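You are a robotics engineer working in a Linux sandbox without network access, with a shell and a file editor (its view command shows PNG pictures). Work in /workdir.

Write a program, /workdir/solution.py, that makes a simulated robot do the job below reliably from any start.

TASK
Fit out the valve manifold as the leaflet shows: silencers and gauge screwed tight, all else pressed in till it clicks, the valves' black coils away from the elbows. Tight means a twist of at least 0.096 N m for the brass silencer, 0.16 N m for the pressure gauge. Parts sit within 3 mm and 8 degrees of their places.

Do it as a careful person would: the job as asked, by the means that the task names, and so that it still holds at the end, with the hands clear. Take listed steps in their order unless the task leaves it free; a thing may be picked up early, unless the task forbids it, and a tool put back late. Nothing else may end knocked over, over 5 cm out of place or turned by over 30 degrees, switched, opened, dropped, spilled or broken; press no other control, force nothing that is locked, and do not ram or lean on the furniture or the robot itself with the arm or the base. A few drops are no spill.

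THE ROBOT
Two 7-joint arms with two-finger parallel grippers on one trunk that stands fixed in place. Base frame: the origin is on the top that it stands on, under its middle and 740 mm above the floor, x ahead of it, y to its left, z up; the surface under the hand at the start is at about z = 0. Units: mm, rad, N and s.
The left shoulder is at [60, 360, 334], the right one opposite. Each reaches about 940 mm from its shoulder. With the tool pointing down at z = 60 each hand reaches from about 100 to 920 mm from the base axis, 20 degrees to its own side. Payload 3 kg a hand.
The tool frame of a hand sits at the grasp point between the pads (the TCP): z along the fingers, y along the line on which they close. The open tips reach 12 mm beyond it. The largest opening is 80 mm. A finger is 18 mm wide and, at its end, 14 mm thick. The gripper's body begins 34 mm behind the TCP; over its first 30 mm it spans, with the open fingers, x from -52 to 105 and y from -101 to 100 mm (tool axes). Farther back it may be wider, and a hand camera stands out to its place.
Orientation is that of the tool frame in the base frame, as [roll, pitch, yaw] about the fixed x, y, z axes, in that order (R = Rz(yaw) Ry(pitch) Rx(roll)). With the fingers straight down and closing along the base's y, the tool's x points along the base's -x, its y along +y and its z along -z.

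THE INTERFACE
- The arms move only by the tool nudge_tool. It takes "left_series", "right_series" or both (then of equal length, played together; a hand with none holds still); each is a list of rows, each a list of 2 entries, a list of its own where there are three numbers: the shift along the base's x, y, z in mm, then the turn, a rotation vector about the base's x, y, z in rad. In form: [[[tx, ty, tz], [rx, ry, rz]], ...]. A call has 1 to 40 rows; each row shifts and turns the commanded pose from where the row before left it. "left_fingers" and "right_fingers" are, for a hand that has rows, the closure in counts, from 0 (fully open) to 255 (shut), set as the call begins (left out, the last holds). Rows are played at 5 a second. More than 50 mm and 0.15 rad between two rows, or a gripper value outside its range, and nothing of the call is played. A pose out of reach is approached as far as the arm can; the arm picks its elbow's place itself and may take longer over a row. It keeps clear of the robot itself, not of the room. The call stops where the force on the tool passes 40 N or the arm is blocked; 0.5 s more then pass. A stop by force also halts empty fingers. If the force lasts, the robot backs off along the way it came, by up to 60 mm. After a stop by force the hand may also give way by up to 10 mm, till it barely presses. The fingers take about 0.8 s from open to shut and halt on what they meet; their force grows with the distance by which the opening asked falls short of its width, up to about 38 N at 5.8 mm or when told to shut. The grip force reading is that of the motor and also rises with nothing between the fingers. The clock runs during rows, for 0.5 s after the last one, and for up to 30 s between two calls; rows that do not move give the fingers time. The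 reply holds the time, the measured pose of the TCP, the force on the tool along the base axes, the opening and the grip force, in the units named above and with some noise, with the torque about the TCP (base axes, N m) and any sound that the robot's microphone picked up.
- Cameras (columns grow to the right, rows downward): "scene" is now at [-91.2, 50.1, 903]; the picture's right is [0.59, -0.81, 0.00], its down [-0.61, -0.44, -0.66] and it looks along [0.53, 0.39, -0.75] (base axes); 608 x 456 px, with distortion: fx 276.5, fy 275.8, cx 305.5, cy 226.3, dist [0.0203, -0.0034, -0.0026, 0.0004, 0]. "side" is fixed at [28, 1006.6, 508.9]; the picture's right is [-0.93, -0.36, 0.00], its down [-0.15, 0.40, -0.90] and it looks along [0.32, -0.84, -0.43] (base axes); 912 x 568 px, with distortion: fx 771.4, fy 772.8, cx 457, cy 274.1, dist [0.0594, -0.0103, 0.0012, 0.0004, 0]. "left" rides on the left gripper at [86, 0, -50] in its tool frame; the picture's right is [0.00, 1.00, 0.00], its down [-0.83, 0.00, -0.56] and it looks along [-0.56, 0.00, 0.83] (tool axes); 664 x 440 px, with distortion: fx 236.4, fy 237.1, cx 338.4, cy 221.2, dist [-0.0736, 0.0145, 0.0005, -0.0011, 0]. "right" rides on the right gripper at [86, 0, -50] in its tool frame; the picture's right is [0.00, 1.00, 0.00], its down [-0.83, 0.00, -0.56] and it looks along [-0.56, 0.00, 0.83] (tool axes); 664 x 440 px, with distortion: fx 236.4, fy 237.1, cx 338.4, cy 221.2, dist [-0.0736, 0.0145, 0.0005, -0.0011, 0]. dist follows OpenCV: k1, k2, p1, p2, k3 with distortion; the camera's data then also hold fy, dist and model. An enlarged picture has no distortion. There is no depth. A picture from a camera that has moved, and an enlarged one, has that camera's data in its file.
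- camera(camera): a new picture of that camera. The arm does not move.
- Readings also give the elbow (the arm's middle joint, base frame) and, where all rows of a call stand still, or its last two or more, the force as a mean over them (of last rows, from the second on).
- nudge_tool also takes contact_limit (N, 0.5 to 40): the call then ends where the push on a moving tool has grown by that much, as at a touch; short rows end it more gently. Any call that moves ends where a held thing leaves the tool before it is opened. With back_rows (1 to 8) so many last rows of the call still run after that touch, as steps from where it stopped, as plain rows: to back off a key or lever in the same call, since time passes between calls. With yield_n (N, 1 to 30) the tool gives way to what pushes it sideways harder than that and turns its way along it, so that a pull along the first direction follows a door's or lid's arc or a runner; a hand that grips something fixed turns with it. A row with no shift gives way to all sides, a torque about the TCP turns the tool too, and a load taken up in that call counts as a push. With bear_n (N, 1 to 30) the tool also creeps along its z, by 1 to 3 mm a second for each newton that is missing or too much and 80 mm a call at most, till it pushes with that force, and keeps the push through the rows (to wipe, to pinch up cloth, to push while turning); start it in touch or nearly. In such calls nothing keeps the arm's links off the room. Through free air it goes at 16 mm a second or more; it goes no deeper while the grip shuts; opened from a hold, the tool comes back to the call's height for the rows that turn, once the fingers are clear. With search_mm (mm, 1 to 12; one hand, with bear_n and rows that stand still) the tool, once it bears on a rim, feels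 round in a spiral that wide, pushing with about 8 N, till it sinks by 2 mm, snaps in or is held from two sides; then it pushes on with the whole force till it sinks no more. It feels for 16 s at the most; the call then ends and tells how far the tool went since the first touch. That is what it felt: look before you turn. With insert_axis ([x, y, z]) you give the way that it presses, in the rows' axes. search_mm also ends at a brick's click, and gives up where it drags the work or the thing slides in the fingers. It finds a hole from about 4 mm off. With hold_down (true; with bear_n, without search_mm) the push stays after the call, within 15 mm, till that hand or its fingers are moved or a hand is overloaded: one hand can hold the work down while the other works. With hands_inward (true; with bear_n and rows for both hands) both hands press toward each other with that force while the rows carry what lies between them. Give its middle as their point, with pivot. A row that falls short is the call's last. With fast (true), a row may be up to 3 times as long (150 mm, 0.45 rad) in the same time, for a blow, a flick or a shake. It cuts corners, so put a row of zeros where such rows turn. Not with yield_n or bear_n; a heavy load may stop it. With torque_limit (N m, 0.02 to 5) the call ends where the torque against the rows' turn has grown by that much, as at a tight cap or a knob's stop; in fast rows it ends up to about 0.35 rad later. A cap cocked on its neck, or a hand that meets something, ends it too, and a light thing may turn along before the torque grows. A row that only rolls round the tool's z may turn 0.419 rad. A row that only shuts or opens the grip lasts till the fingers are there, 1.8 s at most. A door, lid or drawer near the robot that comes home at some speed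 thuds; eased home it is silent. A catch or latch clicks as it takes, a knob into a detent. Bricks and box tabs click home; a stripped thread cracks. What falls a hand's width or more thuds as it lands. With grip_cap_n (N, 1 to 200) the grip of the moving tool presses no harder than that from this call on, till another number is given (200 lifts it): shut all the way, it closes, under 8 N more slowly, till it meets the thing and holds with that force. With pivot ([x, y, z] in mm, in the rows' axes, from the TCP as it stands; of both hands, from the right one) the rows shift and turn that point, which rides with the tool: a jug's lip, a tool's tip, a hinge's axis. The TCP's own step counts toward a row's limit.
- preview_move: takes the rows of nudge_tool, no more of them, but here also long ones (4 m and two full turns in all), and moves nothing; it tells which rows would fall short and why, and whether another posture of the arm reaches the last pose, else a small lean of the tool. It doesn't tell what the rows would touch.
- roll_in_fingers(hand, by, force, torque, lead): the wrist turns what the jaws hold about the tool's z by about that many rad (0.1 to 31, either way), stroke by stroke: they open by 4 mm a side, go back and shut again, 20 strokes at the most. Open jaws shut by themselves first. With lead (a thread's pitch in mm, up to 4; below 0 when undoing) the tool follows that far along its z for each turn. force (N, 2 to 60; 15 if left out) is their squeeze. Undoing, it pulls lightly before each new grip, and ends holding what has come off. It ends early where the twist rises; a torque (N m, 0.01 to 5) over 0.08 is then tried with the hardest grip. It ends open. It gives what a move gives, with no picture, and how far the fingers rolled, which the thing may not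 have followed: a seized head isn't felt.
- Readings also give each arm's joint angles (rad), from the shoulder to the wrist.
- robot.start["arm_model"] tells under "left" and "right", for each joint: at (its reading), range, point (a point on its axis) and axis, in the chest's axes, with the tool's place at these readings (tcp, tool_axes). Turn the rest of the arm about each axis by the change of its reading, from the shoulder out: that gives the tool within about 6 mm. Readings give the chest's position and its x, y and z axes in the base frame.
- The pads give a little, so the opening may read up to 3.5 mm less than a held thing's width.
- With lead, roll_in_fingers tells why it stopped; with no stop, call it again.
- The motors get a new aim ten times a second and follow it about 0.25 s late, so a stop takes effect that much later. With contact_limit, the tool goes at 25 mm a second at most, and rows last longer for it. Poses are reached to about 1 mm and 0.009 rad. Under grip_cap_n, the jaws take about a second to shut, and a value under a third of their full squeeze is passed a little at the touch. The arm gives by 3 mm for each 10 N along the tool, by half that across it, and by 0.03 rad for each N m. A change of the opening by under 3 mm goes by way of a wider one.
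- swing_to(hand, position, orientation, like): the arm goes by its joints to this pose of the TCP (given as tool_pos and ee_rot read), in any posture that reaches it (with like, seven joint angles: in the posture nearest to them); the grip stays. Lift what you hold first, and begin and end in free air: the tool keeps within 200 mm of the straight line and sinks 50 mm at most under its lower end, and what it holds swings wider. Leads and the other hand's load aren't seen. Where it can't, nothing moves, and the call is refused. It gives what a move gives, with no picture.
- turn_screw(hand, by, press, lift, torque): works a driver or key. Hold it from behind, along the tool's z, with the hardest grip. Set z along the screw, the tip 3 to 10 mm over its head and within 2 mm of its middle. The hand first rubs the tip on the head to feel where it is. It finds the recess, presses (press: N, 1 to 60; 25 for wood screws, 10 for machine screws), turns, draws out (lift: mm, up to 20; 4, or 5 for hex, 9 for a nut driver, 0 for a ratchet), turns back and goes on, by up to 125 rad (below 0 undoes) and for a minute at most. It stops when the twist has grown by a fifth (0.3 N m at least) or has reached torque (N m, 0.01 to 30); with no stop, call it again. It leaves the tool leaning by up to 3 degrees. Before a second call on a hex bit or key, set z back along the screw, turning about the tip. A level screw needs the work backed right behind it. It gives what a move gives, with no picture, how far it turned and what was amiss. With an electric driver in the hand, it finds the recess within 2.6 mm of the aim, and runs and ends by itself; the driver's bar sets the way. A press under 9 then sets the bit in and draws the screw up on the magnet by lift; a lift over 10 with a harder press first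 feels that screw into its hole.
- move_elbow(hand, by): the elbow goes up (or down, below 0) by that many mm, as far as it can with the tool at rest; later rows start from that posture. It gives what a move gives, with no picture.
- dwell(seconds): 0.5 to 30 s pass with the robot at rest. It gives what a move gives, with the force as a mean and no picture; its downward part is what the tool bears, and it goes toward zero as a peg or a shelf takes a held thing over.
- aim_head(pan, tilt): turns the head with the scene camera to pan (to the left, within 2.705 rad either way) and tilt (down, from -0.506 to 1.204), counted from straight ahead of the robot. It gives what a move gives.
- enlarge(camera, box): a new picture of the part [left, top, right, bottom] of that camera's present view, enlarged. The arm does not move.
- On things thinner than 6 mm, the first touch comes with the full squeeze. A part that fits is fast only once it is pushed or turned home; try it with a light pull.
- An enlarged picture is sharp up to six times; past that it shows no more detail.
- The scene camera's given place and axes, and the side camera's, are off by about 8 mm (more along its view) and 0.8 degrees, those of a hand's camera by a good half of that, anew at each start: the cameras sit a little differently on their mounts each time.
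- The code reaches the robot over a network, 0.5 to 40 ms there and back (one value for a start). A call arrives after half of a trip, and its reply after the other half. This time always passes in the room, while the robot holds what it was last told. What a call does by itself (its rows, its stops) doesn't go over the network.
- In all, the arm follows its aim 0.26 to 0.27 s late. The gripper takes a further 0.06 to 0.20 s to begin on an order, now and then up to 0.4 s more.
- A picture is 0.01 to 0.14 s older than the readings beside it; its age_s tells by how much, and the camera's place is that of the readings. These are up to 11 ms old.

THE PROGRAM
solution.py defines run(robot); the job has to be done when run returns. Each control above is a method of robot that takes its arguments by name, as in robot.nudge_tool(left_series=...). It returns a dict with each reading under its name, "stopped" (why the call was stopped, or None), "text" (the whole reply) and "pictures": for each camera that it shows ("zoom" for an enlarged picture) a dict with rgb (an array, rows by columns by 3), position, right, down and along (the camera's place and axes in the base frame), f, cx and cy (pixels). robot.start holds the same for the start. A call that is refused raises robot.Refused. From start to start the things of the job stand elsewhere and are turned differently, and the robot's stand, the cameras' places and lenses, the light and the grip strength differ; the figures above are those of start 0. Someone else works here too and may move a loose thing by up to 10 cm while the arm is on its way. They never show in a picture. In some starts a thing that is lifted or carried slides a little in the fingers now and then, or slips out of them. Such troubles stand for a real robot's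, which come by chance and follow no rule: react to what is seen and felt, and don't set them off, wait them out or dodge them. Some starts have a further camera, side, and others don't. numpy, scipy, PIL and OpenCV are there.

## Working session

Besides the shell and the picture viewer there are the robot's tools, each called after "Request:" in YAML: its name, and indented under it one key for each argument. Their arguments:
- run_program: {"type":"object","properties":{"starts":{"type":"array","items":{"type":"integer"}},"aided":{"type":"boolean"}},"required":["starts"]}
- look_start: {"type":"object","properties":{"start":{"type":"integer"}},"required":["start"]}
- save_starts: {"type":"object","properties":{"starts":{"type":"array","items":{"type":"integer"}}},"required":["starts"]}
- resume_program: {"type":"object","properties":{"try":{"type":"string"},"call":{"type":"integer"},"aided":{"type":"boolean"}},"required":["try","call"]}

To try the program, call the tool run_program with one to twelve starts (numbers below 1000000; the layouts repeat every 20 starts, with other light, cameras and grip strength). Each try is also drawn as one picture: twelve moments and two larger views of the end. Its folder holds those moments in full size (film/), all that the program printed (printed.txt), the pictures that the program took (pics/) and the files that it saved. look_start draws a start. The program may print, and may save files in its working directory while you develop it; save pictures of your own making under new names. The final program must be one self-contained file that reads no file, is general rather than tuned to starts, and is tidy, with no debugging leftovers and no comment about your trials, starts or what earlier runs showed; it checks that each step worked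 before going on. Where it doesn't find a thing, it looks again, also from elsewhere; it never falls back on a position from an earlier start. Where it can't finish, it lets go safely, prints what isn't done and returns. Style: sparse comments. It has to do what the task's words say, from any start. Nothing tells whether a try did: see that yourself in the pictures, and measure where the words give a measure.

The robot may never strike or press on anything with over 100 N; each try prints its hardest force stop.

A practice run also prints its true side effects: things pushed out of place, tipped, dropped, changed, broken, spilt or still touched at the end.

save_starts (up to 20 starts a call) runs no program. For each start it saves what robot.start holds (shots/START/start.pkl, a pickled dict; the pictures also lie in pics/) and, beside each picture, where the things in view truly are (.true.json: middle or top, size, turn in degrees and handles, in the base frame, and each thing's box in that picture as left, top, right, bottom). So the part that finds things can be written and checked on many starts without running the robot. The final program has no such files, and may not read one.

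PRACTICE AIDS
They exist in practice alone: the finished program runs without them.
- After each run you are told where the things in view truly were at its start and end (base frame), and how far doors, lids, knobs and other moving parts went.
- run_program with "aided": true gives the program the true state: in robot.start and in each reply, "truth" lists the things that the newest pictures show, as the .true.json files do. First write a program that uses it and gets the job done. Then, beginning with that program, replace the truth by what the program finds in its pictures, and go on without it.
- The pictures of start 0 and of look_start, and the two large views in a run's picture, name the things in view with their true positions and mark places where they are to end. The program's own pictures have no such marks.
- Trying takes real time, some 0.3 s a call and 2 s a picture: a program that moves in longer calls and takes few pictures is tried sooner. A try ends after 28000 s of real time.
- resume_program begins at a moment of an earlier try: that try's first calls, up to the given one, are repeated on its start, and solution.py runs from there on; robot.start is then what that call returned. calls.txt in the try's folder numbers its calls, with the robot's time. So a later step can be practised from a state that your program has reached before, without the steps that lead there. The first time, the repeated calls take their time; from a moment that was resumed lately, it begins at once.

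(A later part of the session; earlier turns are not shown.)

```bash
cd /workdir && cat src/h_plan.py
```

```text
# ---------------------------------------------------------------- ways to take a part, pass it on and put it in

# A grip is the tool's pose in the part's frame, with the width between the pads.
Grip = collections.namedtuple("Grip", "pose width")
# A path leads from free air to the work.
Visit = collections.namedtuple("Visit", "cost hand grip opening path", defaults=(None,) * 4)
NO_WAY = Visit(np.inf)


def first(option):
    return option[0]


def cheapest(options):
    return min(options, key=first)


def coaxial(grip):
    return tilt_of(grip.pose) < 4 and np.hypot(*grip.pose[:2, 3]) < 1.8


def tilt_of(poses):
    return np.degrees(np.arccos(np.clip(-poses[..., 2, 2], -1, 1)))


def yaw_of(poses):
    """The way along which the fingers close."""
    return np.degrees(np.arctan2(poses[..., 1, 1], poses[..., 0, 1]))


def drawn_back(T, by):
    return T @ pose(np.multiply.outer(by, -Z))


def off_the_bench(tools, width):
    """How far the hands at these poses must draw back for their tips to clear the bench."""
    lowest = tools[..., 2, 3] - np.abs(tools[..., 2, :3]) @ [9, width / 2 + 19, 12]
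    return np.maximum(1.6 - lowest, 0) / np.abs(tools[..., 2, 2])


def grips(kind, T, steepest):
    """The grips that take a part at T from above, each with a cost."""
    up = T[2, :3]
    level = np.degrees(np.arctan2(*(up if abs(up[2]) < 0.99 else T[0, :3])[1::-1]))
    found = []
    for axis, low, high, extra in kind.holds:
        middle, size = np.add(low, high) / 2, np.subtract(high, low)
        if axis is None:
            yaws = [level + a for a in range(0, 360, 15)] + [0, 180] * (kind.repeat == 360)
            frames, width = [turn(Z, yaw) for yaw in yaws], size[0]
            contacts = middle + np.outer(np.arange(0.5, size[2]) - size[2] / 2, Z)
        else:
            frames = [np.array([np.roll(axis, 1), way, np.cross(np.roll(axis, 1), way)]).T for way in (axis, -axis)]
            width = size @ axis
            contacts = middle + np.array(list(itertools.product(*(
                np.arange(1, s, 2) - s / 2 if across else [0] for s, across in zip(size, axis == 0)))))
        for R in (frame @ turn(Y, angle) for frame in frames for angle in range(0, 360, 15)):
            if -up @ R[:, 2] < np.cos(np.radians(steepest)) or abs(up @ R[:, 1]) > 0.55:
                continue
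            x, _, z = ((contacts - middle) @ R).T
            steps = np.arange(-5, 6) * (2.5 if axis is None else 6)
            tcp = np.array(list(itertools.product(steps[np.abs(steps) < np.abs(x).max() + 6], [0], z.min() - 12
                                                  + np.array([4.3, 5.5, 7, 9, 11, 14, 17, 20, 24]))))
            tcp[:, 2] -= off_the_bench(T @ pose(middle + tcp @ R.T, R), width)
            tcp = np.unique(tcp.round(2), axis=0)
            dx, dz = x - tcp[:, :1], z - tcp[:, 2:]
            pads = (np.abs(dx) < 9) & (dz > -6) & (dz < 12)
            count = np.maximum(pads.sum(1), 1)
            span = count if axis is None else 2 * np.sqrt(count)
            off = np.abs((dx * pads).sum(1)) / count, np.abs(((dz - 3) * pads).sum(1)) / count
            points = (kind.surface - middle) @ R
            wide = points[np.abs(points[:, 1]) > width / 2 + 0.3] - tcp[:, None]
            free = ~((np.abs(wide[..., 0]) < 10.5) & (wide[..., 2] < 13.5)).any(1) & (points[:, 2].min() - tcp[:, 2] > -30)
            places = middle + tcp @ R.T
            costs = (extra + 2.5 * np.maximum(1 - span / 15, 0) + 0.12 * off[0] + 0.08 * off[1]
                     + 0.04 * np.abs((places - kind.middle) @ R[:, 0]) * (axis is not None))
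            for k in np.flatnonzero(free & (span > (5.5 if axis is None else 9)) & (off[0] < 5.8) & (off[1] < 5.5)):
                found.append((costs[k], Grip(pose(places[k], R), width)))
    return found


def rough_grips(kind, T):
    """Grips from any side, for tight places; the part may turn as the fingers close on it."""
    found = []
    for yaw, pitch in itertools.product(range(0, 360, 5), range(-50, 51, 5)):
        R = T[:3, :3].T @ pointing_down(yaw) @ turn(Y, pitch)
        points = (kind.surface - kind.middle) @ R
        for along in kind.radius / 4.5 * np.arange(-2, 3):
            strip = points[np.abs(points[:, 0] - along) < 10.5] - along * X
            tcp = np.array([[along, 0, strip[:, 2].min(initial=0) + depth] for depth in (-3, 3)])
            for z in set((tcp[:, 2] - off_the_bench(T @ pose(kind.middle + tcp @ R.T, R), 0)).round(2)):
                between = strip[strip[:, 2] < z + 13.5]
                if len(between) < 30 or points[:, 2].min() < z - 30:
                    continue
                low, high = between[:, 1].min(), between[:, 1].max()
                touched = np.array([between[np.abs(between[:, 1] - y) < 1].mean(0)[::2] for y in (low, high)])
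                if 7 < high - low < 66 and touched[:, 1].max() < z + 9.5:
                    cost = (np.linalg.norm(touched[0] - touched[1]) + np.abs(touched[:, 0]).max() + abs(along) / 3) / 4
                    place = kind.middle + R @ [along, (low + high) / 2, z]
                    found.append((cost, Grip(pose(place, R), 2 * np.ceil((high - low) / 2))))
    return found


def top_side(kind, grip):
    """The direction in a part that is best put on top, given how it is held."""
    back = -grip.pose[:3, 2]
    if abs(back[2]) > 0.66:
        return Z * np.sign(back[2])
    if kind.repeat < 360:
        return unit(back * [1, 1, 0])
    return Y * np.sign(back[1]) if abs(back[1]) > 0.66 else back


@functools.lru_cache(maxsize=None)
def hand_points(opening):
    return (box_skin(fingers(opening), 3).astype(np.float32),
            np.vstack([box_skin(PALM[[0, 1, 3, 4]], 8), box_skin(PALM[[2, 5, 6, 7]], 16)]).astype(np.float32))


def hands_gap(A, width, B, opening, spacing):
    """The least distance between a hand at A and one that comes straight up to any of the poses B."""
    stations = drawn_back((inverse(A) @ B)[..., None, :, :], np.array([0, 12, 35])).astype(np.float32)
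    points = hand_skin(round(opening), spacing) if spacing else box_skin(fingers(opening)[::3], 9)
    return box_distance(apply(stations, points), np.vstack([PALM, fingers(width)]) if spacing else fingers(width)).min(-1)


def pass_gap(held, taken, spacing):
    """The least distance between the hands while one takes over and the other draws back."""
    return np.min([hands_gap(a.pose, a.width, b.pose, b.width + wider, spacing)
                   for a, b, wider in ((held, taken, 9), (held, taken, 0), (taken, held, 9))], 0)


class Planner:
    """Plans for one part among all the rest. The parts that are given as gone are only supposed to be so."""

    def __init__(self, world, part, hole=None, gone=()):
        self.world, self.rig, self.part, self.kind, self.hole = world, world.rig, part, part.kind, hole
        self.heights = world.base.plus(world.things([part, *gone]))
        # A plan keeps some room in reserve, since the part never sits in the fingers quite as planned.
        self.reserve = int(part.pose is not None)
        self.margin = 0.5 + 2.5 * self.reserve
        self.maps = {by: self.heights.widened(by if by > 2 else 1 + self.reserve) for by in (2, 3, 5, 9)}
        self.efforts, self.prospects = {}, {}

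    def tightness(self, poses, opening):
        """A cost for how near a hand at each of the poses is to things; infinite where it would touch."""
        tips, palm = hand_points(round(opening * 2) / 2)
        poses, costs = poses.astype(np.float32), np.zeros(len(poses))
        for points, grades in ((tips[::7], [(2, 1.3, np.inf)]), (palm, [(5, 2, np.inf), (9, 5, 1.5)]),
                               (tips, [(2, 1.3, np.inf), (3, 1.3, 1.5), (5, 1.3, 1)])):
            for rows in batches(np.flatnonzero(np.isfinite(costs)), 100):
                placed = apply(poses[rows], points)
                for by, above, cost in grades:
                    costs[rows] += np.where(self.maps[by].headroom(placed) < above, cost, 0)
        return costs

    def openings(self, poses, widths, margins):
        """For each pose the least cost, and the opening that has it."""
        costs = np.full((len(margins), len(poses)), np.inf)
        for (k, (margin, cost)), width in itertools.product(enumerate(margins), set(widths)):
            which = (widths == width) & (costs.min(0) > cost)
            costs[k, which] = cost + self.tightness(poses[which], width + margin)
        return costs.min(0), widths + np.array(margins)[costs.argmin(0), 0]

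    def visit(self, cost, hand, grip, opening, T, loaded):
        """How a hand gets to T, coming down in the plane of its pads."""
        load = apply(inverse(grip.pose), self.kind.skin[:None if loaded else 0])
        outward = (T[:3, 3] - self.rig.arms[hand].shoulder) * [1, 1, 0]
        cost += 4 * sum(failed.hand == hand and np.less(gap(failed.path[2], T), (12, 20)).all()
                        for failed in self.world.mishaps)
        # Close to its own base an arm can hold the tool upright only low down, so it comes in from farther out.
        for rise, out in [(35, 0)] + [(self.kind.stem + 8, 35)] * int(np.linalg.norm(outward) < 230):
            above = shifted(T, rise * unit(Z - T[2, 1] * T[:3, 1] * (not loaded)))
            top = shifted(above, out * unit(outward))
            path = [shifted(top, max(self.rig.too_low(top, opening, load), 12) * Z), above, T]
            key = hand, loaded, out, (T[:3, :3] * 12).round().astype(int).tobytes(), (T[:3, 3] // 25).tobytes()
            if key not in self.efforts:
                self.efforts[key] = self.rig.reach(hand, path, margin=self.margin)[0]
            slope = np.linspace(*path[:2], 8)
            if np.isfinite(self.efforts[key]) and (not out or self.maps[3].headroom(
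                    apply(slope, np.vstack([load, *hand_points(round(opening))]))).min() > 2):
                return Visit(cost + 0.6 * self.efforts[key] + out / 25, hand, grip, opening, path)
        return NO_WAY

    def better(self, best, visit):
        """The cheaper visit; as its effort may be that of a similar one, a new one's reach is made sure of."""
        sound = visit.cost < best.cost and self.rig.reach(visit.hand, visit.path, margin=self.margin)[1] is not None
        return visit if sound else best

    # ---- taking

    def picks(self, rough):
        """Grips with room for the fingers, each with its cost and opening, the cheapest first."""
        options = rough_grips(self.kind, self.part.pose) if rough else grips(self.kind, self.part.pose, 47)
        costs, found = zip(*options or [(np.inf, Grip(np.eye(4), 0))])
        poses = self.part.pose @ np.array([grip.pose for grip in found])
        tight, openings = self.openings(poses, np.array([grip.width for grip in found]), ((13, 0), (8, 0.5), (5, 1.8)))
        costs = costs + tight + 0.03 * tilt_of(poses) + 4 * np.abs(poses[:, 2, 1])
        chosen, counts = [], collections.Counter()
        for k in np.argsort(costs)[:np.isfinite(costs).sum()]:
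            T, standing = poses[k], self.part.pose[2, 2] > 0.9
            sideways = found[k].width, round(found[k].pose[:3, 3] @ found[k].pose[:3, 0])
            key = (T[:3, :3].round(1) + 0).tobytes(), rough or (T[2, 3] // 3.5 if standing else sideways)
            if abs(T[2, 1]) > 0.05:
                stations = shifted(T, np.outer([8, 18, 35], unit(Z - T[2, 1] * T[:3, 1])))
                if np.isinf(self.tightness(stations, openings[k])).any():
                    continue
            counts[key] += 1
            if counts[key] <= (1 if standing and not rough else 2):
                chosen.append((costs[k], found[k], openings[k]))
        return chosen

    def plan(self, onward, rough=False):
        """The best way to take the part, so as to go onward with it to its hole or else to put it down."""
        best, least = NO_WAY, 4 if onward else self.detour + 2 * rough
        for cost, grip, opening in self.picks(rough)[:600]:
            if cost + least + 0.5 > best.cost:
                break
            for hand in HANDS:
                visit = self.visit(cost, hand, grip, opening, self.part.pose @ grip.pose, False)
                if visit.cost + 0.5 * least < best.cost:
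                    rest = self.onward(hand, grip) if onward else least
                    least = min(least, rest)
                    best = self.better(best, visit._replace(cost=visit.cost + rest))
        return best

    # ---- putting in

    def screwing(self):
        """The grip for screwing the part in, at every yaw."""
        body = self.kind.corners[0]
        return [Grip(pose((body[:, 2].max() - 7) * Z, pointing_down(yaw)), 2 * body[:, 0].max())
                for yaw in range(0, 360, 15)]

    def room_at_hole(self):
        """Whether the part has room in its hole, and the fingers all round one that is screwed in."""
        seat, turns = self.world.seat(self.hole), self.screwing()
        if self.heights.under(apply(seat, self.kind.surface)).max() > PLATE_HEIGHT + 2:
            return False
        tips = apply(seat @ np.array([grip.pose for grip in turns]), hand_points(1.42 * turns[0].width + 4)[0])
        return not self.kind.torque or self.maps[2].headroom(tips).min() > 1.3

    def seats(self, found):
        """For each of the grips, the tool poses that are as good at the hole, their costs and openings to let go."""
        poses = np.array([grip.pose for grip in found])[:, None]
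        if self.kind.repeat < 360:
            poses = pose(R=[[turn(Z, a - yaw) for a in range(0, 360, 30)] for yaw in yaw_of(poses[:, 0])]) @ poses
        widths = np.repeat([grip.width for grip in found], poses.shape[1])
        seat = shifted(self.world.seat(self.hole), (0.8 - 2 * self.reserve) * Z)
        costs, openings = self.openings(seat @ poses.reshape(-1, 4, 4), widths, ((9, 0), (4.5, 0.5)))
        more = [[0.04 * tilt_of(grip.pose) + 4 * (self.kind.torque > 0 and not coaxial(grip))] for grip in found]
        return poses, costs.reshape(len(found), -1) + more, openings.reshape(len(found), -1)

    def seating(self, hand, grip):
        """How a hand puts the part into its hole."""
        best = NO_WAY
        for held, cost, opening in sorted(zip(*(a[0] for a in self.seats([grip]))), key=lambda seat: seat[1]):
            if cost + 0.3 < best.cost and tilt_of(held) < 33:
                T = self.world.seat(self.hole) @ held
                best = self.better(best, self.visit(cost, hand, Grip(held, grip.width), opening, T, True))
        return best

    def takings(self):
        """The grips with which there is room to put the part in: their costs with and without the seat's."""
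        costs, found = zip(*[(cost, grip) for cost, grip in grips(self.kind, self.world.seat(self.hole), 32)
                             if self.kind.repeat == 360 or grip.pose[1, 1] > 0.999])
        ranks, chosen, counts = costs + self.seats(found)[1].min(1), [], collections.Counter()
        for k in np.argsort(ranks)[:np.isfinite(ranks).sum()]:
            key = (found[k].pose[:3, :3].round(1) + 0).tobytes()
            counts[key] += 1
            if counts[key] <= 20:
                chosen.append((ranks[k], costs[k], found[k]))
        return chosen

    def passing(self, hand, held):
        """The grip with which the other hand takes the part over, and the cost of that and of putting it in."""
        options = self.takings
        if self.kind.repeat < 360:
            options = [(rank, cost, Grip(pose(R=turn(Z, yaw_of(held.pose) + a)) @ grip.pose, grip.width))
                       for rank, cost, grip in options[:25] for a in range(0, 360, 30)]
        options = [option for option in options if option[2].pose[:3, 2] @ held.pose[:3, 2] < 0.4]
        gaps, least = np.zeros(len(options)), 1.6 + 1.3 * self.reserve
        for width in {grip.width for _, _, grip in options}:
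            which = [k for k, option in enumerate(options) if option[2].width == width]
            gaps[which] = pass_gap(held, Grip(np.array([options[k][2].pose for k in which]), width), 0)
        ranked = sorted(((rank + 0.4 * max(5 - free, 0), cost + 0.4 * max(5 - free, 0), grip)
                         for (rank, cost, grip), free in zip(options, gaps) if free > least), key=first)
        best = NO_WAY
        for rank, cost, grip in itertools.islice((o for o in ranked if self.reaches(OTHER[hand], o[2])), 30):
            if rank + 4 < best.cost and pass_gap(held, grip, 20) > least and pass_gap(held, grip, 4) > least:
                best = cheapest([best, Visit(3 + cost + self.seating(OTHER[hand], grip).cost, OTHER[hand], grip)])
        return best

    def reaches(self, hand, grip):
        """Whether a hand may get to the hole with a grip; a round part can still be turned to suit it."""
        T = self.world.seat(self.hole) @ grip.pose
        return self.kind.repeat < 360 or self.visit(0, hand, grip, grip.width + 9, T, True).hand is not None

    def meeting(self, giver, held, taken):
        """Where the hands meet: the giver's visit and the taker's."""
        taker = OTHER[giver]
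        left, right = (grip.pose for grip in ((held, taken) if giver == "left" else (taken, held)))
        across = unit(right[:3, 2] - left[:3, 2])
        up = -left[:3, 2] - right[:3, 2] + 0.05 * left[:3, 0]
        ahead = unit(np.cross(across, up))
        square = np.array([ahead, across, np.cross(ahead, across)])
        options = []
        for x, y, z, yaw, pitch in itertools.product((330, 400), (-60, 60), (150, 220), (0, 35, -35), range(0, 360, 30)):
            R = turn(Z, yaw) @ turn(Y, pitch) @ square
            T = pose([x, y, z] - R @ self.kind.middle, R)
            tilts = tilt_of(T @ np.array([held.pose, taken.pose]))
            if tilts.max() < 100:
                options.append((z / 80 + abs(yaw) / 70 + tilts.sum() / 90 + RNG.random() * 0.5, T))
        best, load = (NO_WAY, NO_WAY), apply(inverse(held.pose), self.kind.skin)
        for cost, T in sorted(options, key=first):
            give, take = drawn_back(T @ held.pose, np.array([0, 35, 70])), drawn_back(T @ taken.pose, np.array([70, 35, 0]))
            if cost + 1.5 > best[0].cost:
                break
            if self.rig.too_low(give[0], held.width, load) > -5 or self.rig.too_low(take[-1], taken.width + 9) > -5:
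                continue
            effort, q = self.rig.reach(giver, give, margin=3)
            if cost + effort < best[0].cost:
                more = self.rig.reach(taker, take, q, 3, hands_meet=True)[0]
                if cost + effort + more < best[0].cost:
                    best = (Visit(cost + effort + more, giver, held, held.width + 9, give),
                            Visit(more, taker, taken, taken.width + 9, take))
        return best

    def fastening(self):
        """How a hand gets at the part in its hole: round it to screw it in, or shut on its top to press it."""
        if self.kind.torque:
            options = [(grip, grip.width + 10) for grip in self.screwing()]
        else:
            options = [(Grip(pose(self.kind.button + 12 * Z, pointing_down(yaw) @ turn(Y, lean)), 0), 0)
                       for yaw in (0, 180) for lean in (0, 15, -15)]
        upright = pose(self.part.pose[:3, 3], self.world.plate[:3, :3])
        visits = [self.visit(self.tightness(upright @ grip.pose[None], opening)[0] + 2 * self.part.tries[hand]
                             + 0.3 * tilt_of(grip.pose), hand, grip, opening, upright @ grip.pose, False)
                  for grip, opening in options for hand in HANDS]
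        return functools.reduce(self.better, sorted(visits, key=first), NO_WAY)

    # ---- putting down

    def putting(self, hand, grip, up):
        """How a hand puts the part down, with its direction up on top, on a bare spot that both hands reach."""
        stance = Rotation.align_vectors([Z], [up])[0].as_matrix()
        tips = apply(pose(R=stance) @ grip.pose, hand_points(round(grip.width + 10))[0])
        z = max(-(self.kind.hull @ up).min(), 1.6 - tips[:, 2].min())
        best, turns = NO_WAY, np.array([turn(Z, yaw) @ stance for yaw in range(0, 360, 30)])
        # A part that has to be put down again and again is turned differently each time.
        variety = np.random.default_rng(self.part.moves).random(len(turns)) * min(2 * self.part.moves, 4)
        for cost, spot in self.spots:
            if cost + 0.5 > best.cost:
                break
            poses = pose(spot + z * Z - turns @ self.kind.middle * [1, 1, 0], turns) @ grip.pose
            for T, tight in zip(poses, self.tightness(poses, grip.width + 10) + variety):
                if cost + tight < best.cost:
                    best = self.better(best, self.visit(cost + tight, hand, grip, grip.width + 10, T, True))
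        return best

    def spots(self):
        free = ndimage.distance_transform_edt((self.heights.grid < 1) & (self.world.bare.grid > 0))[::10, ::10]
        places = np.dstack([*np.indices(free.shape) * 10 + Heights.CORNER[:, None, None], np.zeros(free.shape)])
        costs = np.where(free > self.kind.radius + 3, np.maximum(65 - free, 0) / 10, np.inf)
        for arm in self.rig.arms.values():
            costs += np.maximum(np.abs(np.linalg.norm((places - arm.shoulder)[..., :2], axis=2) - 510) - 200, 0) / 30
        costs += np.maximum(110 - np.linalg.norm(places - self.world.site - 100 * Y * np.clip(
            (places[..., 1:2] - self.world.site[1]) / 100, -1, 1), axis=2), 0) / 15
        costs += np.maximum(260 - places[..., 0], 0) / 50
        found = []
        while len(found) < 5 and np.isfinite(costs.min()):
            spot = places.reshape(-1, 3)[costs.argmin()]
            found.append((costs.min(), spot))
            costs[np.linalg.norm(places - spot, axis=2) < 45] = np.inf
        return found

    # ---- all together

    @property
    def detour(self):
        """The cost of putting the part down and taking it anew."""
        return 11 + 6 * self.part.moves

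    def onward(self, hand, grip):
        """The cost of getting the part into its hole from a grip, by the best of the three ways."""
        T = pose(R=turn(Z, -yaw_of(grip.pose) * (self.kind.repeat < 360))) @ grip.pose
        key = hand, grip.width, (T.round(1) + 0).tobytes()
        if key not in self.prospects:
            cost = self.seating(hand, grip).cost
            self.prospects[key] = min(cost, self.passing(hand, grip).cost if cost > 6 else cost, self.detour)
        return self.prospects[key]

    def fetching(self):
        """The best way to take the part, for its hole or, without one, to put it aside; and whether it is rough."""
        if self.hole is not None and not (self.room_at_hole() and self.takings):
            return NO_WAY, False
        exact = self.plan(onward=self.hole is not None)
        rough = self.plan(onward=False, rough=True) if exact.cost > self.detour + 5 else NO_WAY
        return (rough, True) if rough.cost < exact.cost else (exact, False)
```

```bash
cd /workdir && grep -n "" runs/029_start56/debug.txt | awk -F: '$0 ~ /c4[89][0-9]|c5[0-3][0-9]/' | cut -c1-260 | head -70; cat dg
```

```text
184:2353 #127 [c482] TROUBLE there is no room for the hand 
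187:2448 #129 [c486] TROUBLE there is no room for the hand 
190:2523 #131 [c490] TROUBLE there is no room for the hand 
193:2603 #133 [c494] TROUBLE there is no room for the hand 
196:2682 #135 [c498] TROUBLE there is no room for the hand 
199:2758 #137 [c502] TROUBLE there is no room for the hand 
202:2826 #139 [c506] TROUBLE there is no room for the hand 
203:2839 #139 [c506] pick plug [188.7 309.2  16.4] t0.8 y12 left 11.20 16 24.00 15.69 False False
205:2864 #139 [c509] TROUBLE no free way for the arm 
206:2878 #139 [c509] pick plug [188.7 309.2  16.4] t0.8 y12 left 15.20 16 24.00 15.69 False False
208:2908 #139 [c510] TROUBLE no free way for the arm 
209:2950 #139 [c510] pick plug [188.7 309.2  16.4] t0.8 y12 left 19.20 16 24.00 15.69 False False
211:2979 #139 [c511] TROUBLE no free way for the arm 
212:3024 #139 [c511] pick plug [188.7 309.2  16.4] t0.8 y12 left 23.20 16 24.00 15.69 False False
213:3065 #139 [c515] refused left [ 0.07 -0.24 -0.5   2.83 -2.61 -0.36 -0.39] [ 0.7   0.23 -0.69  2.85 -2.63 -0.44 -0.23] 2 [-0.01 -0.45  0.    0.96  0.01  1.3  -0.  ] swing_to was refused: it found no way there; nothing moved
214:3067 #139 [c516] refused left [ 0.16 -0.01 -0.37  2.84 -2.62 -0.39 -0.31] [ 0.7   0.23 -0.69  2.85 -2.63 -0.44 -0.23] 1 [-0.01 -0.45  0.    0.96  0.01  1.3  -0.  ] swing_to was refused: it found no way there; nothing moved
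215:3068 #139 [c517] refused left [ 0.42  0.11 -0.52  2.84 -2.63 -0.41 -0.26] [ 0.7   0.23 -0.69  2.85 -2.63 -0.44 -0.23] 0 [-0.01 -0.45  0.    0.96  0.01  1.3  -0.  ] swing_to was refused: it found no way there; nothing moved
216:3072 #139 [c518] refused left [ 0.33 -0.34 -0.7   2.83 -2.57 -0.23 -0.49] [ 0.7   0.23 -0.69  2.85 -2.63 -0.44 -0.23] 2 [-0.01 -0.45  0.    0.96  0.01  1.3  -0.  ] swing_to was refused: it found no way there; nothing moved
217:3073 #139 [c519] refused left [ 0.35 -0.05 -0.54  2.84 -2.58 -0.34 -0.4 ] [ 0.7   0.23 -0.69  2.85 -2.63 -0.44 -0.23] 1 [-0.01 -0.45  0.    0.96  0.01  1.3  -0.  ] swing_to was refused: it found no way there; nothing moved
218:3074 #139 [c520] refused left [ 0.39  0.08 -0.47  2.84 -2.64 -0.38 -0.27] [ 0.7   0.23 -0.69  2.85 -2.63 -0.44 -0.23] 0 [-0.01 -0.45  0.    0.96  0.01  1.3  -0.  ] swing_to was refused: it found no way there; nothing moved
219:3077 #139 [c521] refused left [ 0.4  -0.16 -0.67  2.82 -2.58 -0.36 -0.28] [ 0.7   0.23 -0.69  2.85 -2.63 -0.44 -0.23] 2 [-0.01 -0.46  0.    0.96  0.01  1.29 -0.  ] swing_to was refused: it found no way there; nothing moved
220:3078 #139 [c522] refused left [ 0.46  0.03 -0.59  2.84 -2.61 -0.39 -0.26] [ 0.7   0.23 -0.69  2.85 -2.63 -0.44 -0.23] 1 [-0.01 -0.46  0.    0.96  0.01  1.3  -0.  ] swing_to was refused: it found no way there; nothing moved
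221:3079 #139 [c523] refused left [ 0.49  0.12 -0.55  2.84 -2.64 -0.41 -0.22] [ 0.7   0.23 -0.69  2.85 -2.63 -0.44 -0.23] 0 [-0.01 -0.46  0.    0.96  0.01  1.3  -0.  ] swing_to was refused: it found no way there; nothing moved
223:3079 #139 [c523] TROUBLE the arm would not swing there 
224:3137 #139 [c523] pick plug [188.7 309.2  16.4] t0.8 y12 left 27.20 16 24.00 15.69 False False
225:3156 #139 [c525] refused left [ 0.36 -0.13 -0.65  2.8  -2.63 -0.36 -0.5 ] [ 0.7   0.23 -0.69  2.85 -2.63 -0.44 -0.23] 2 [-0.01 -0.46  0.    0.96  0.01  1.29 -0.  ] swing_to was refused: it found no way there; nothing moved
226:3157 #139 [c526] refused left [ 0.41  0.04 -0.54  2.82 -2.65 -0.39 -0.34] [ 0.7   0.23 -0.69  2.85 -2.63 -0.44 -0.23] 1 [-0.01 -0.46  0.    0.96  0.01  1.29 -0.  ] swing_to was refused: it found no way there; nothing moved
227:3159 #139 [c527] refused left [ 0.46  0.13 -0.51  2.83 -2.67 -0.41 -0.25] [ 0.7   0.23 -0.69  2.85 -2.63 -0.44 -0.23] 0 [-0.01 -0.46  0.    0.96  0.01  1.29 -0.  ] swing_to was refused: it found no way there; nothing moved
228:3160 #139 [c528] refused left [ 0.37  0.1  -0.6   2.85 -2.79 -0.43 -0.3 ] [ 0.7   0.23 -0.69  2.85 -2.63 -0.44 -0.23] 2 [-0.01 -0.46  0.    0.96  0.01  1.29 -0.  ] swing_to was refused: it found no way there; nothing moved
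229:3161 #139 [c529] refused left [ 0.54  0.16 -0.65  2.85 -2.72 -0.44 -0.26] [ 0.7   0.23 -0.69  2.85 -2.63 -0.44 -0.23] 1 [-0.01 -0.46  0.    0.96  0.01  1.3  -0.  ] swing_to was refused: it found no way there; nothing moved
230:3162 #139 [c530] refused left [ 0.59  0.19 -0.62  2.85 -2.7  -0.43 -0.21] [ 0.7   0.23 -0.69  2.85 -2.63 -0.44 -0.23] 0 [-0.01 -0.46  0.    0.96  0.01  1.29 -0.  ] swing_to was refused: it found no way there; nothing moved
231:3164 #139 [c531] refused left [ 0.5   0.09 -0.7   2.81 -2.68 -0.36 -0.21] [ 0.7   0.23 -0.69  2.85 -2.63 -0.44 -0.23] 2 [-0.01 -0.46  0.    0.96  0.01  1.29 -0.  ] swing_to was refused: it found no way there; nothing moved
232:3165 #139 [c532] refused left [ 0.56  0.15 -0.64  2.83 -2.68 -0.39 -0.19] [ 0.7   0.23 -0.69  2.85 -2.63 -0.44 -0.23] 1 [-0.01 -0.46  0.    0.96  0.01  1.29 -0.  ] swing_to was refused: it found no way there; nothing moved
233:3166 #139 [c533] refused left [ 0.59  0.18 -0.62  2.84 -2.68 -0.41 -0.17] [ 0.7   0.23 -0.69  2.85 -2.63 -0.44 -0.23] 0 [-0.01 -0.46  0.    0.96  0.01  1.29 -0.  ] swing_to was refused: it found no way there; nothing moved
235:3166 #139 [c533] TROUBLE the arm would not swing there 
236:3219 #139 [c533] pick plug [188.7 309.2  16.4] t0.8 y12 left 31.20 16 24.00 15.69 False False
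237:3236 #139 [c535] refused left [ 0.56  0.08 -0.69  2.81 -2.65 -0.36 -0.07] [ 0.7   0.23 -0.69  2.85 -2.63 -0.44 -0.23] 2 [-0.01 -0.46  0.    0.96  0.01  1.29 -0.  ] swing_to was refused: it found no way there; nothing moved
238:3237 #139 [c536] refused left [ 0.59  0.14 -0.64  2.83 -2.67 -0.39 -0.11] [ 0.7   0.23 -0.69  2.85 -2.63 -0.44 -0.23] 1 [-0.01 -0.46  0.    0.96  0.01  1.29 -0.  ] swing_to was refused: it found no way there; nothing moved
239:3238 #139 [c537] refused left [ 0.6   0.17 -0.61  2.84 -2.67 -0.41 -0.15] [ 0.7   0.23 -0.69  2.85 -2.63 -0.44 -0.23] 0 [-0.01 -0.46  0.    0.96  0.01  1.29 -0.  ] swing_to was refused: it found no way there; nothing moved
240:3240 #139 [c538] refused left [ 0.46  0.1  -0.7   2.64 -2.66 -0.36 -0.26] [ 0.7   0.23 -0.69  2.85 -2.63 -0.44 -0.23] 2 [-0.01 -0.46  0.    0.96  0.01  1.29 -0.  ] swing_to was refused: it found no way there; nothing moved
241:3241 #139 [c539] refused left [ 0.53  0.15 -0.64  2.74 -2.67 -0.39 -0.22] [ 0.7   0.23 -0.69  2.85 -2.63 -0.44 -0.23] 1 [-0.01 -0.46  0.    0.96  0.01  1.29 -0.  ] swing_to was refused: it found no way there; nothing moved
#!/bin/bash
# dg run [from] [count]
grep -v "hints\| times; \|allow a turn.*}$\|swing dev" runs/$1/debug.txt | sed 's/; the commanded pose [^'"'"']*//; s/the force on the tool changed by as much as was asked/LIMIT/' | cut -c1-${W:-200} | tail -n +${2:-1} | head -${3:-60}
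```

```bash
cd /workdir && W=230 ./dg 029_start56 1 205 | grep -v "glance\|hover\|pressed" | cut -c1-200 | tail -90; ls runs/029_start56 runs/029_start56/film
```

```text
1517 #95       call 321 nudge_tool right [264.2, 141.2, 49.7] [-1.0, 0.4, 1.6] [-0.02, 0.05, 0.06] 55.60 {'stopped': "stopped in row 7 (right hand): LIMIT's line, as far along as t", 'stopped in row 7
1517 #95 [c321]  lowered 2.14 [-1.   0.4  1.6]
1523 #95 [c322]  searched 6.64 [-1.6 -0.3  7.4] [0.1 0.6 5.4 0.2 0.1 0.1] {'yield_n': 1}
1529 #95       call 323 nudge_tool right [264.1, 140.8, 39.5] [-2.0, -1.3, 18.7] [0.06, 0.06, 0.04] 55.60 {'heard': 'snap'}
1538 #96 [c328]  judged blanking module [263.8 141.   28.4] t0.0 y-0 0.97 -0.65 [False False] True
1539 #96 [c328] pick green valve [528.7 421.3  26.7] t0.4 y169 left 2.45 56.00 69.00 14.75 False False
1587 #99    held 1.71 1.71 [-0.6  0.8  0.   0.2 -0.4 -0. ] [-0.6  0.8  0.   0.1 -0.5 -0.1]
1587 #99 [c347] held green valve [528.2 421.3  93.5] t0.7 y169 1.71 55.70
1588 #99 [c347] onward 1.38 inf
1588 #99 [c347] insert left 1.38 65.00 15.31 [14.85 -0.43 22.69]
1649 #100       call 357 nudge_tool left [263.8, 104.4, 56.8] [-0.2, -0.7, -2.0] [-0.05, 0.01, -0.04] 55.70 {'stopped': "stopped in row 8 (left hand): LIMIT's line, as far along as th", 'stopped in ro
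1649 #100 [c357]  lowered 3.89 [-0.2 -0.7 -2. ]
1654 #100 [c358]  searched 7.09 [-1.4  1.1  7.3] [ 0.4 -0.5  4.9 -0.   0.2 -0. ] {'yield_n': 1}
1659 #100       call 359 nudge_tool left [264.2, 104.0, 48.1] [2.4, 1.8, 15.5] [0.01, 0.25, -0.08] 55.70 {'heard': 'snap'}
1667 #101 [c364]  judged green valve [263.9 105.   40. ] t0.0 y-0 1.53 -0.95 [False False] True
1684 #101 [c364] pick elbow [452.9 -35.2  18.3] t0.5 y-18 right 2.29 14 27.00 0.47 False False
1734 #104    held 1.47 1.44 [-0.7  0.6 -0.4  0.  -0.1 -0.2] [-0.6  0.7 -0.5  0.4 -0.3 -1.2]
1734 #104 [c382] held elbow [451.9 -35.7  86. ] t0.5 y-18 1.47 12.80
1734 #104 [c382] onward 0.51 inf
1734 #104 [c382] insert right 0.51 18.50 0.05 [-0.07  0.14 26.35]
1760 #107    held 1.29 1.28 [ 0.7 -0.1 -0.3 -0.   0.1 -0. ] [ 0.7 -0.1 -0.3 -0.   0.2 -0.1]
1760 #107 [c391] held elbow [212.6 212.5  86.4] t0.3 y0 1.29 12.80
1761 #107 [c391] onward 0.51 inf
1761 #107 [c391] insert right 0.51 18.50 0.09 [ 0.56  0.21 26.04]
1775 #108       call 398 nudge_tool right [216.6, 213.8, 64.1] [-0.1, -0.4, 0.5] [-0.01, 0.02, -0.01] 12.80 {'stopped': "stopped in row 7 (right hand): LIMIT's line, as far along as t", 'stopped in ro
1775 #108 [c398]  lowered 1.94 [-0.1 -0.4  0.5]
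1779 #108 [c399]  searched 8.84 [ 0.5 -1.8  7.5] [ 0.3 -0.1  5.2  0.1 -0.3  0. ] {'yield_n': 1}
1783 #108       call 400 nudge_tool right [216.6, 213.1, 51.7] [-0.7, -1.3, 18.3] [-0.05, -0.03, -0.06] 12.80 {'heard': 'snap'}
1790 #109 [c405]  judged elbow [212.9 212.8  30.7] t0.0 y3 1.10 -0.28 [False False] True
1799 #109 [c405] pick elbow [153.5 139.   18.9] t0.3 y-8 right 2.13 14 27.00 0.26 False False
1832 #112    held 1.46 1.44 [ 0.3  0.3 -0.   0.1  0.1 -0.3] [ 0.3  0.4  0.   0.3  0.7 -0.4]
1832 #112 [c419] held elbow [153.7 138.3  85.2] t0.5 y-8 1.46 13.00
1832 #112 [c419] onward 0.52 inf
1832 #112 [c419] insert right 0.52 18.50 0.40 [ 0.13  0.07 22.46]
1855 #113       call 428 nudge_tool right [216.3, 176.9, 57.9] [-0.6, -0.3, -0.4] [-0.01, 0.04, 0.03] 13.00 {'stopped': "stopped in row 9 (right hand): LIMIT's line, as far along as t", 'stopped in ro
1855 #113 [c428]  lowered 4.56 [-0.6 -0.3 -0.4]
1860 #113       call 429 nudge_tool right [216.3, 177.0, 48.4] [0.3, -3.0, 18.1] [-0.07, 0.04, 0.02] 13.00 {'heard': 'snap'}
1867 #114 [c434]  judged elbow [212.9 176.9  30.6] t0.0 y2 1.32 -0.37 [False False] True
1869 #114 [c434] pick elbow [314.8 217.3  18.8] t0.3 y157 right 5.98 14 27.00 30.21 False False
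1902 #117    held 1.44 1.43 [ 0.2  0.6 -0.1  0.4 -0.2  0. ] [ 0.3  0.6 -0.2  0.8 -0.5 -0.1]
1902 #117 [c448] held elbow [314.8 218.2  86.9] t0.6 y158 1.44 12.90
1903 #117 [c448] onward 2.14 inf
1903 #117 [c448] insert right 2.14 23.00 30.17 [-1.46 -0.13 27.5 ]
1932 #118       call 458 nudge_tool right [214.4, 104.8, 65.6] [0.7, -0.3, 2.3] [-0.06, 0.01, 0.01] 12.90 {'stopped': "stopped in row 6 (right hand): LIMIT's line, as far along as t", 'stopped in row 
1932 #118 [c458]  lowered 1.90 [ 0.7 -0.3  2.3]
1936 #118 [c459]  searched 8.90 [ 0.6 -0.1  6.8] [ 0.  -0.2  5.1  0.3  0.1 -0.2] {'yield_n': 1}
1941 #118       call 460 nudge_tool right [214.3, 104.8, 53.1] [1.0, -0.3, 18.8] [0.01, -0.02, 0.01] 12.90 {'heard': 'snap'}
1948 #119 [c465]  judged elbow [212.8 105.   30.6] t0.0 y0 1.30 -0.39 [False False] True
2066 #121  seen plug [188.7 309.   16. ] t0.3 y-24 1.60 2
2066 #121 plug: there is no room for the hand
2066 #121 [c470] TROUBLE there is no room for the hand 
2161 #123  seen plug [188.6 309.1  16. ] t0.1 y16 1.60 2
2161 #123 plug: there is no room for the hand
2161 #123 [c474] TROUBLE there is no room for the hand 
2263 #125  seen plug [188.6 309.   16.3] t0.1 y17 1.61 2
2263 #125 plug: there is no room for the hand
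2263 #125 [c478] TROUBLE there is no room for the hand 
2352 #127  seen plug [188.5 309.1  16. ] t0.5 y17 1.62 2
2353 #127 plug: there is no room for the hand
2353 #127 [c482] TROUBLE there is no room for the hand 
2448 #129  seen plug [188.4 308.9  15.9] t0.7 y16 1.61 2
2448 #129 plug: there is no room for the hand
2448 #129 [c486] TROUBLE there is no room for the hand 
2523 #131  seen plug [188.6 309.2  16.2] t0.5 y16 1.60 2
2523 #131 plug: there is no room for the hand
2523 #131 [c490] TROUBLE there is no room for the hand 
2603 #133  seen plug [188.7 309.1  16.3] t0.3 y20 1.59 2
2603 #133 plug: there is no room for the hand
2603 #133 [c494] TROUBLE there is no room for the hand 
2682 #135  seen plug [188.7 309.1  16.1] t0.4 y20 1.58 2
2682 #135 plug: there is no room for the hand
2682 #135 [c498] TROUBLE there is no room for the hand 
2757 #137  seen plug [188.7 309.1  16.4] t0.5 y-25 1.56 2
2758 #137 plug: there is no room for the hand
2758 #137 [c502] TROUBLE there is no room for the hand 
2826 #139  seen plug [188.7 309.2  16.4] t0.8 y12 1.62 2
2826 #139 plug: there is no room for the hand
2826 #139 [c506] TROUBLE there is no room for the hand 
2839 #139 [c506] pick plug [188.7 309.2  16.4] t0.8 y12 left 11.20 16 24.00 15.69 False False
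2864 #139 plug: no free way for the arm
2864 #139 [c509] TROUBLE no free way for the arm 
2878 #139 [c509] pick plug [188.7 309.2  16.4] t0.8 y12 left 15.20 16 24.00 15.69 False False
2908 #139 plug: no free way for the arm
2908 #139 [c510] TROUBLE no free way for the arm 
2950 #139 [c510] pick plug [188.7 309.2  16.4] t0.8 y12 left 19.20 16 24.00 15.69 False False
2979 #139 plug: no free way for the arm
2979 #139 [c511] TROUBLE no free way for the arm 
3024 #139 [c511] pick plug [188.7 309.2  16.4] t0.8 y12 left 23.20 16 24.00 15.69 False False
3065 #139 [c515] refused left [ 0.07 -0.24 -0.5   2.83 -2.61 -0.36 -0.39] [ 0.7   0.23 -0.69  2.85 -2.63 -0.44 -0.23] 2 [-0.01 -0.45  0.    0.96  0.01  1.3  -0.  ] swing_to was refused: it found no wa
3067 #139 [c516] refused left [ 0.16 -0.01 -0.37  2.84 -2.62 -0.39 -0.31] [ 0.7   0.23 -0.69  2.85 -2.63 -0.44 -0.23] 1 [-0.01 -0.45  0.    0.96  0.01  1.3  -0.  ] swing_to was refused: it found no wa
runs/029_start56:
calls.txt
debug.txt
film
film.png
log.pkl
pics
printed.txt
solution.py
world.pkl

runs/029_start56/film:
00_0s.png
01_38s.png
02_62s.png
03_133s.png
04_215s.png
05_461s.png
06_642s.png
07_953s.png
08_1326s.png
09_1779s.png
10_2016s.png
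11_2368s.png
```

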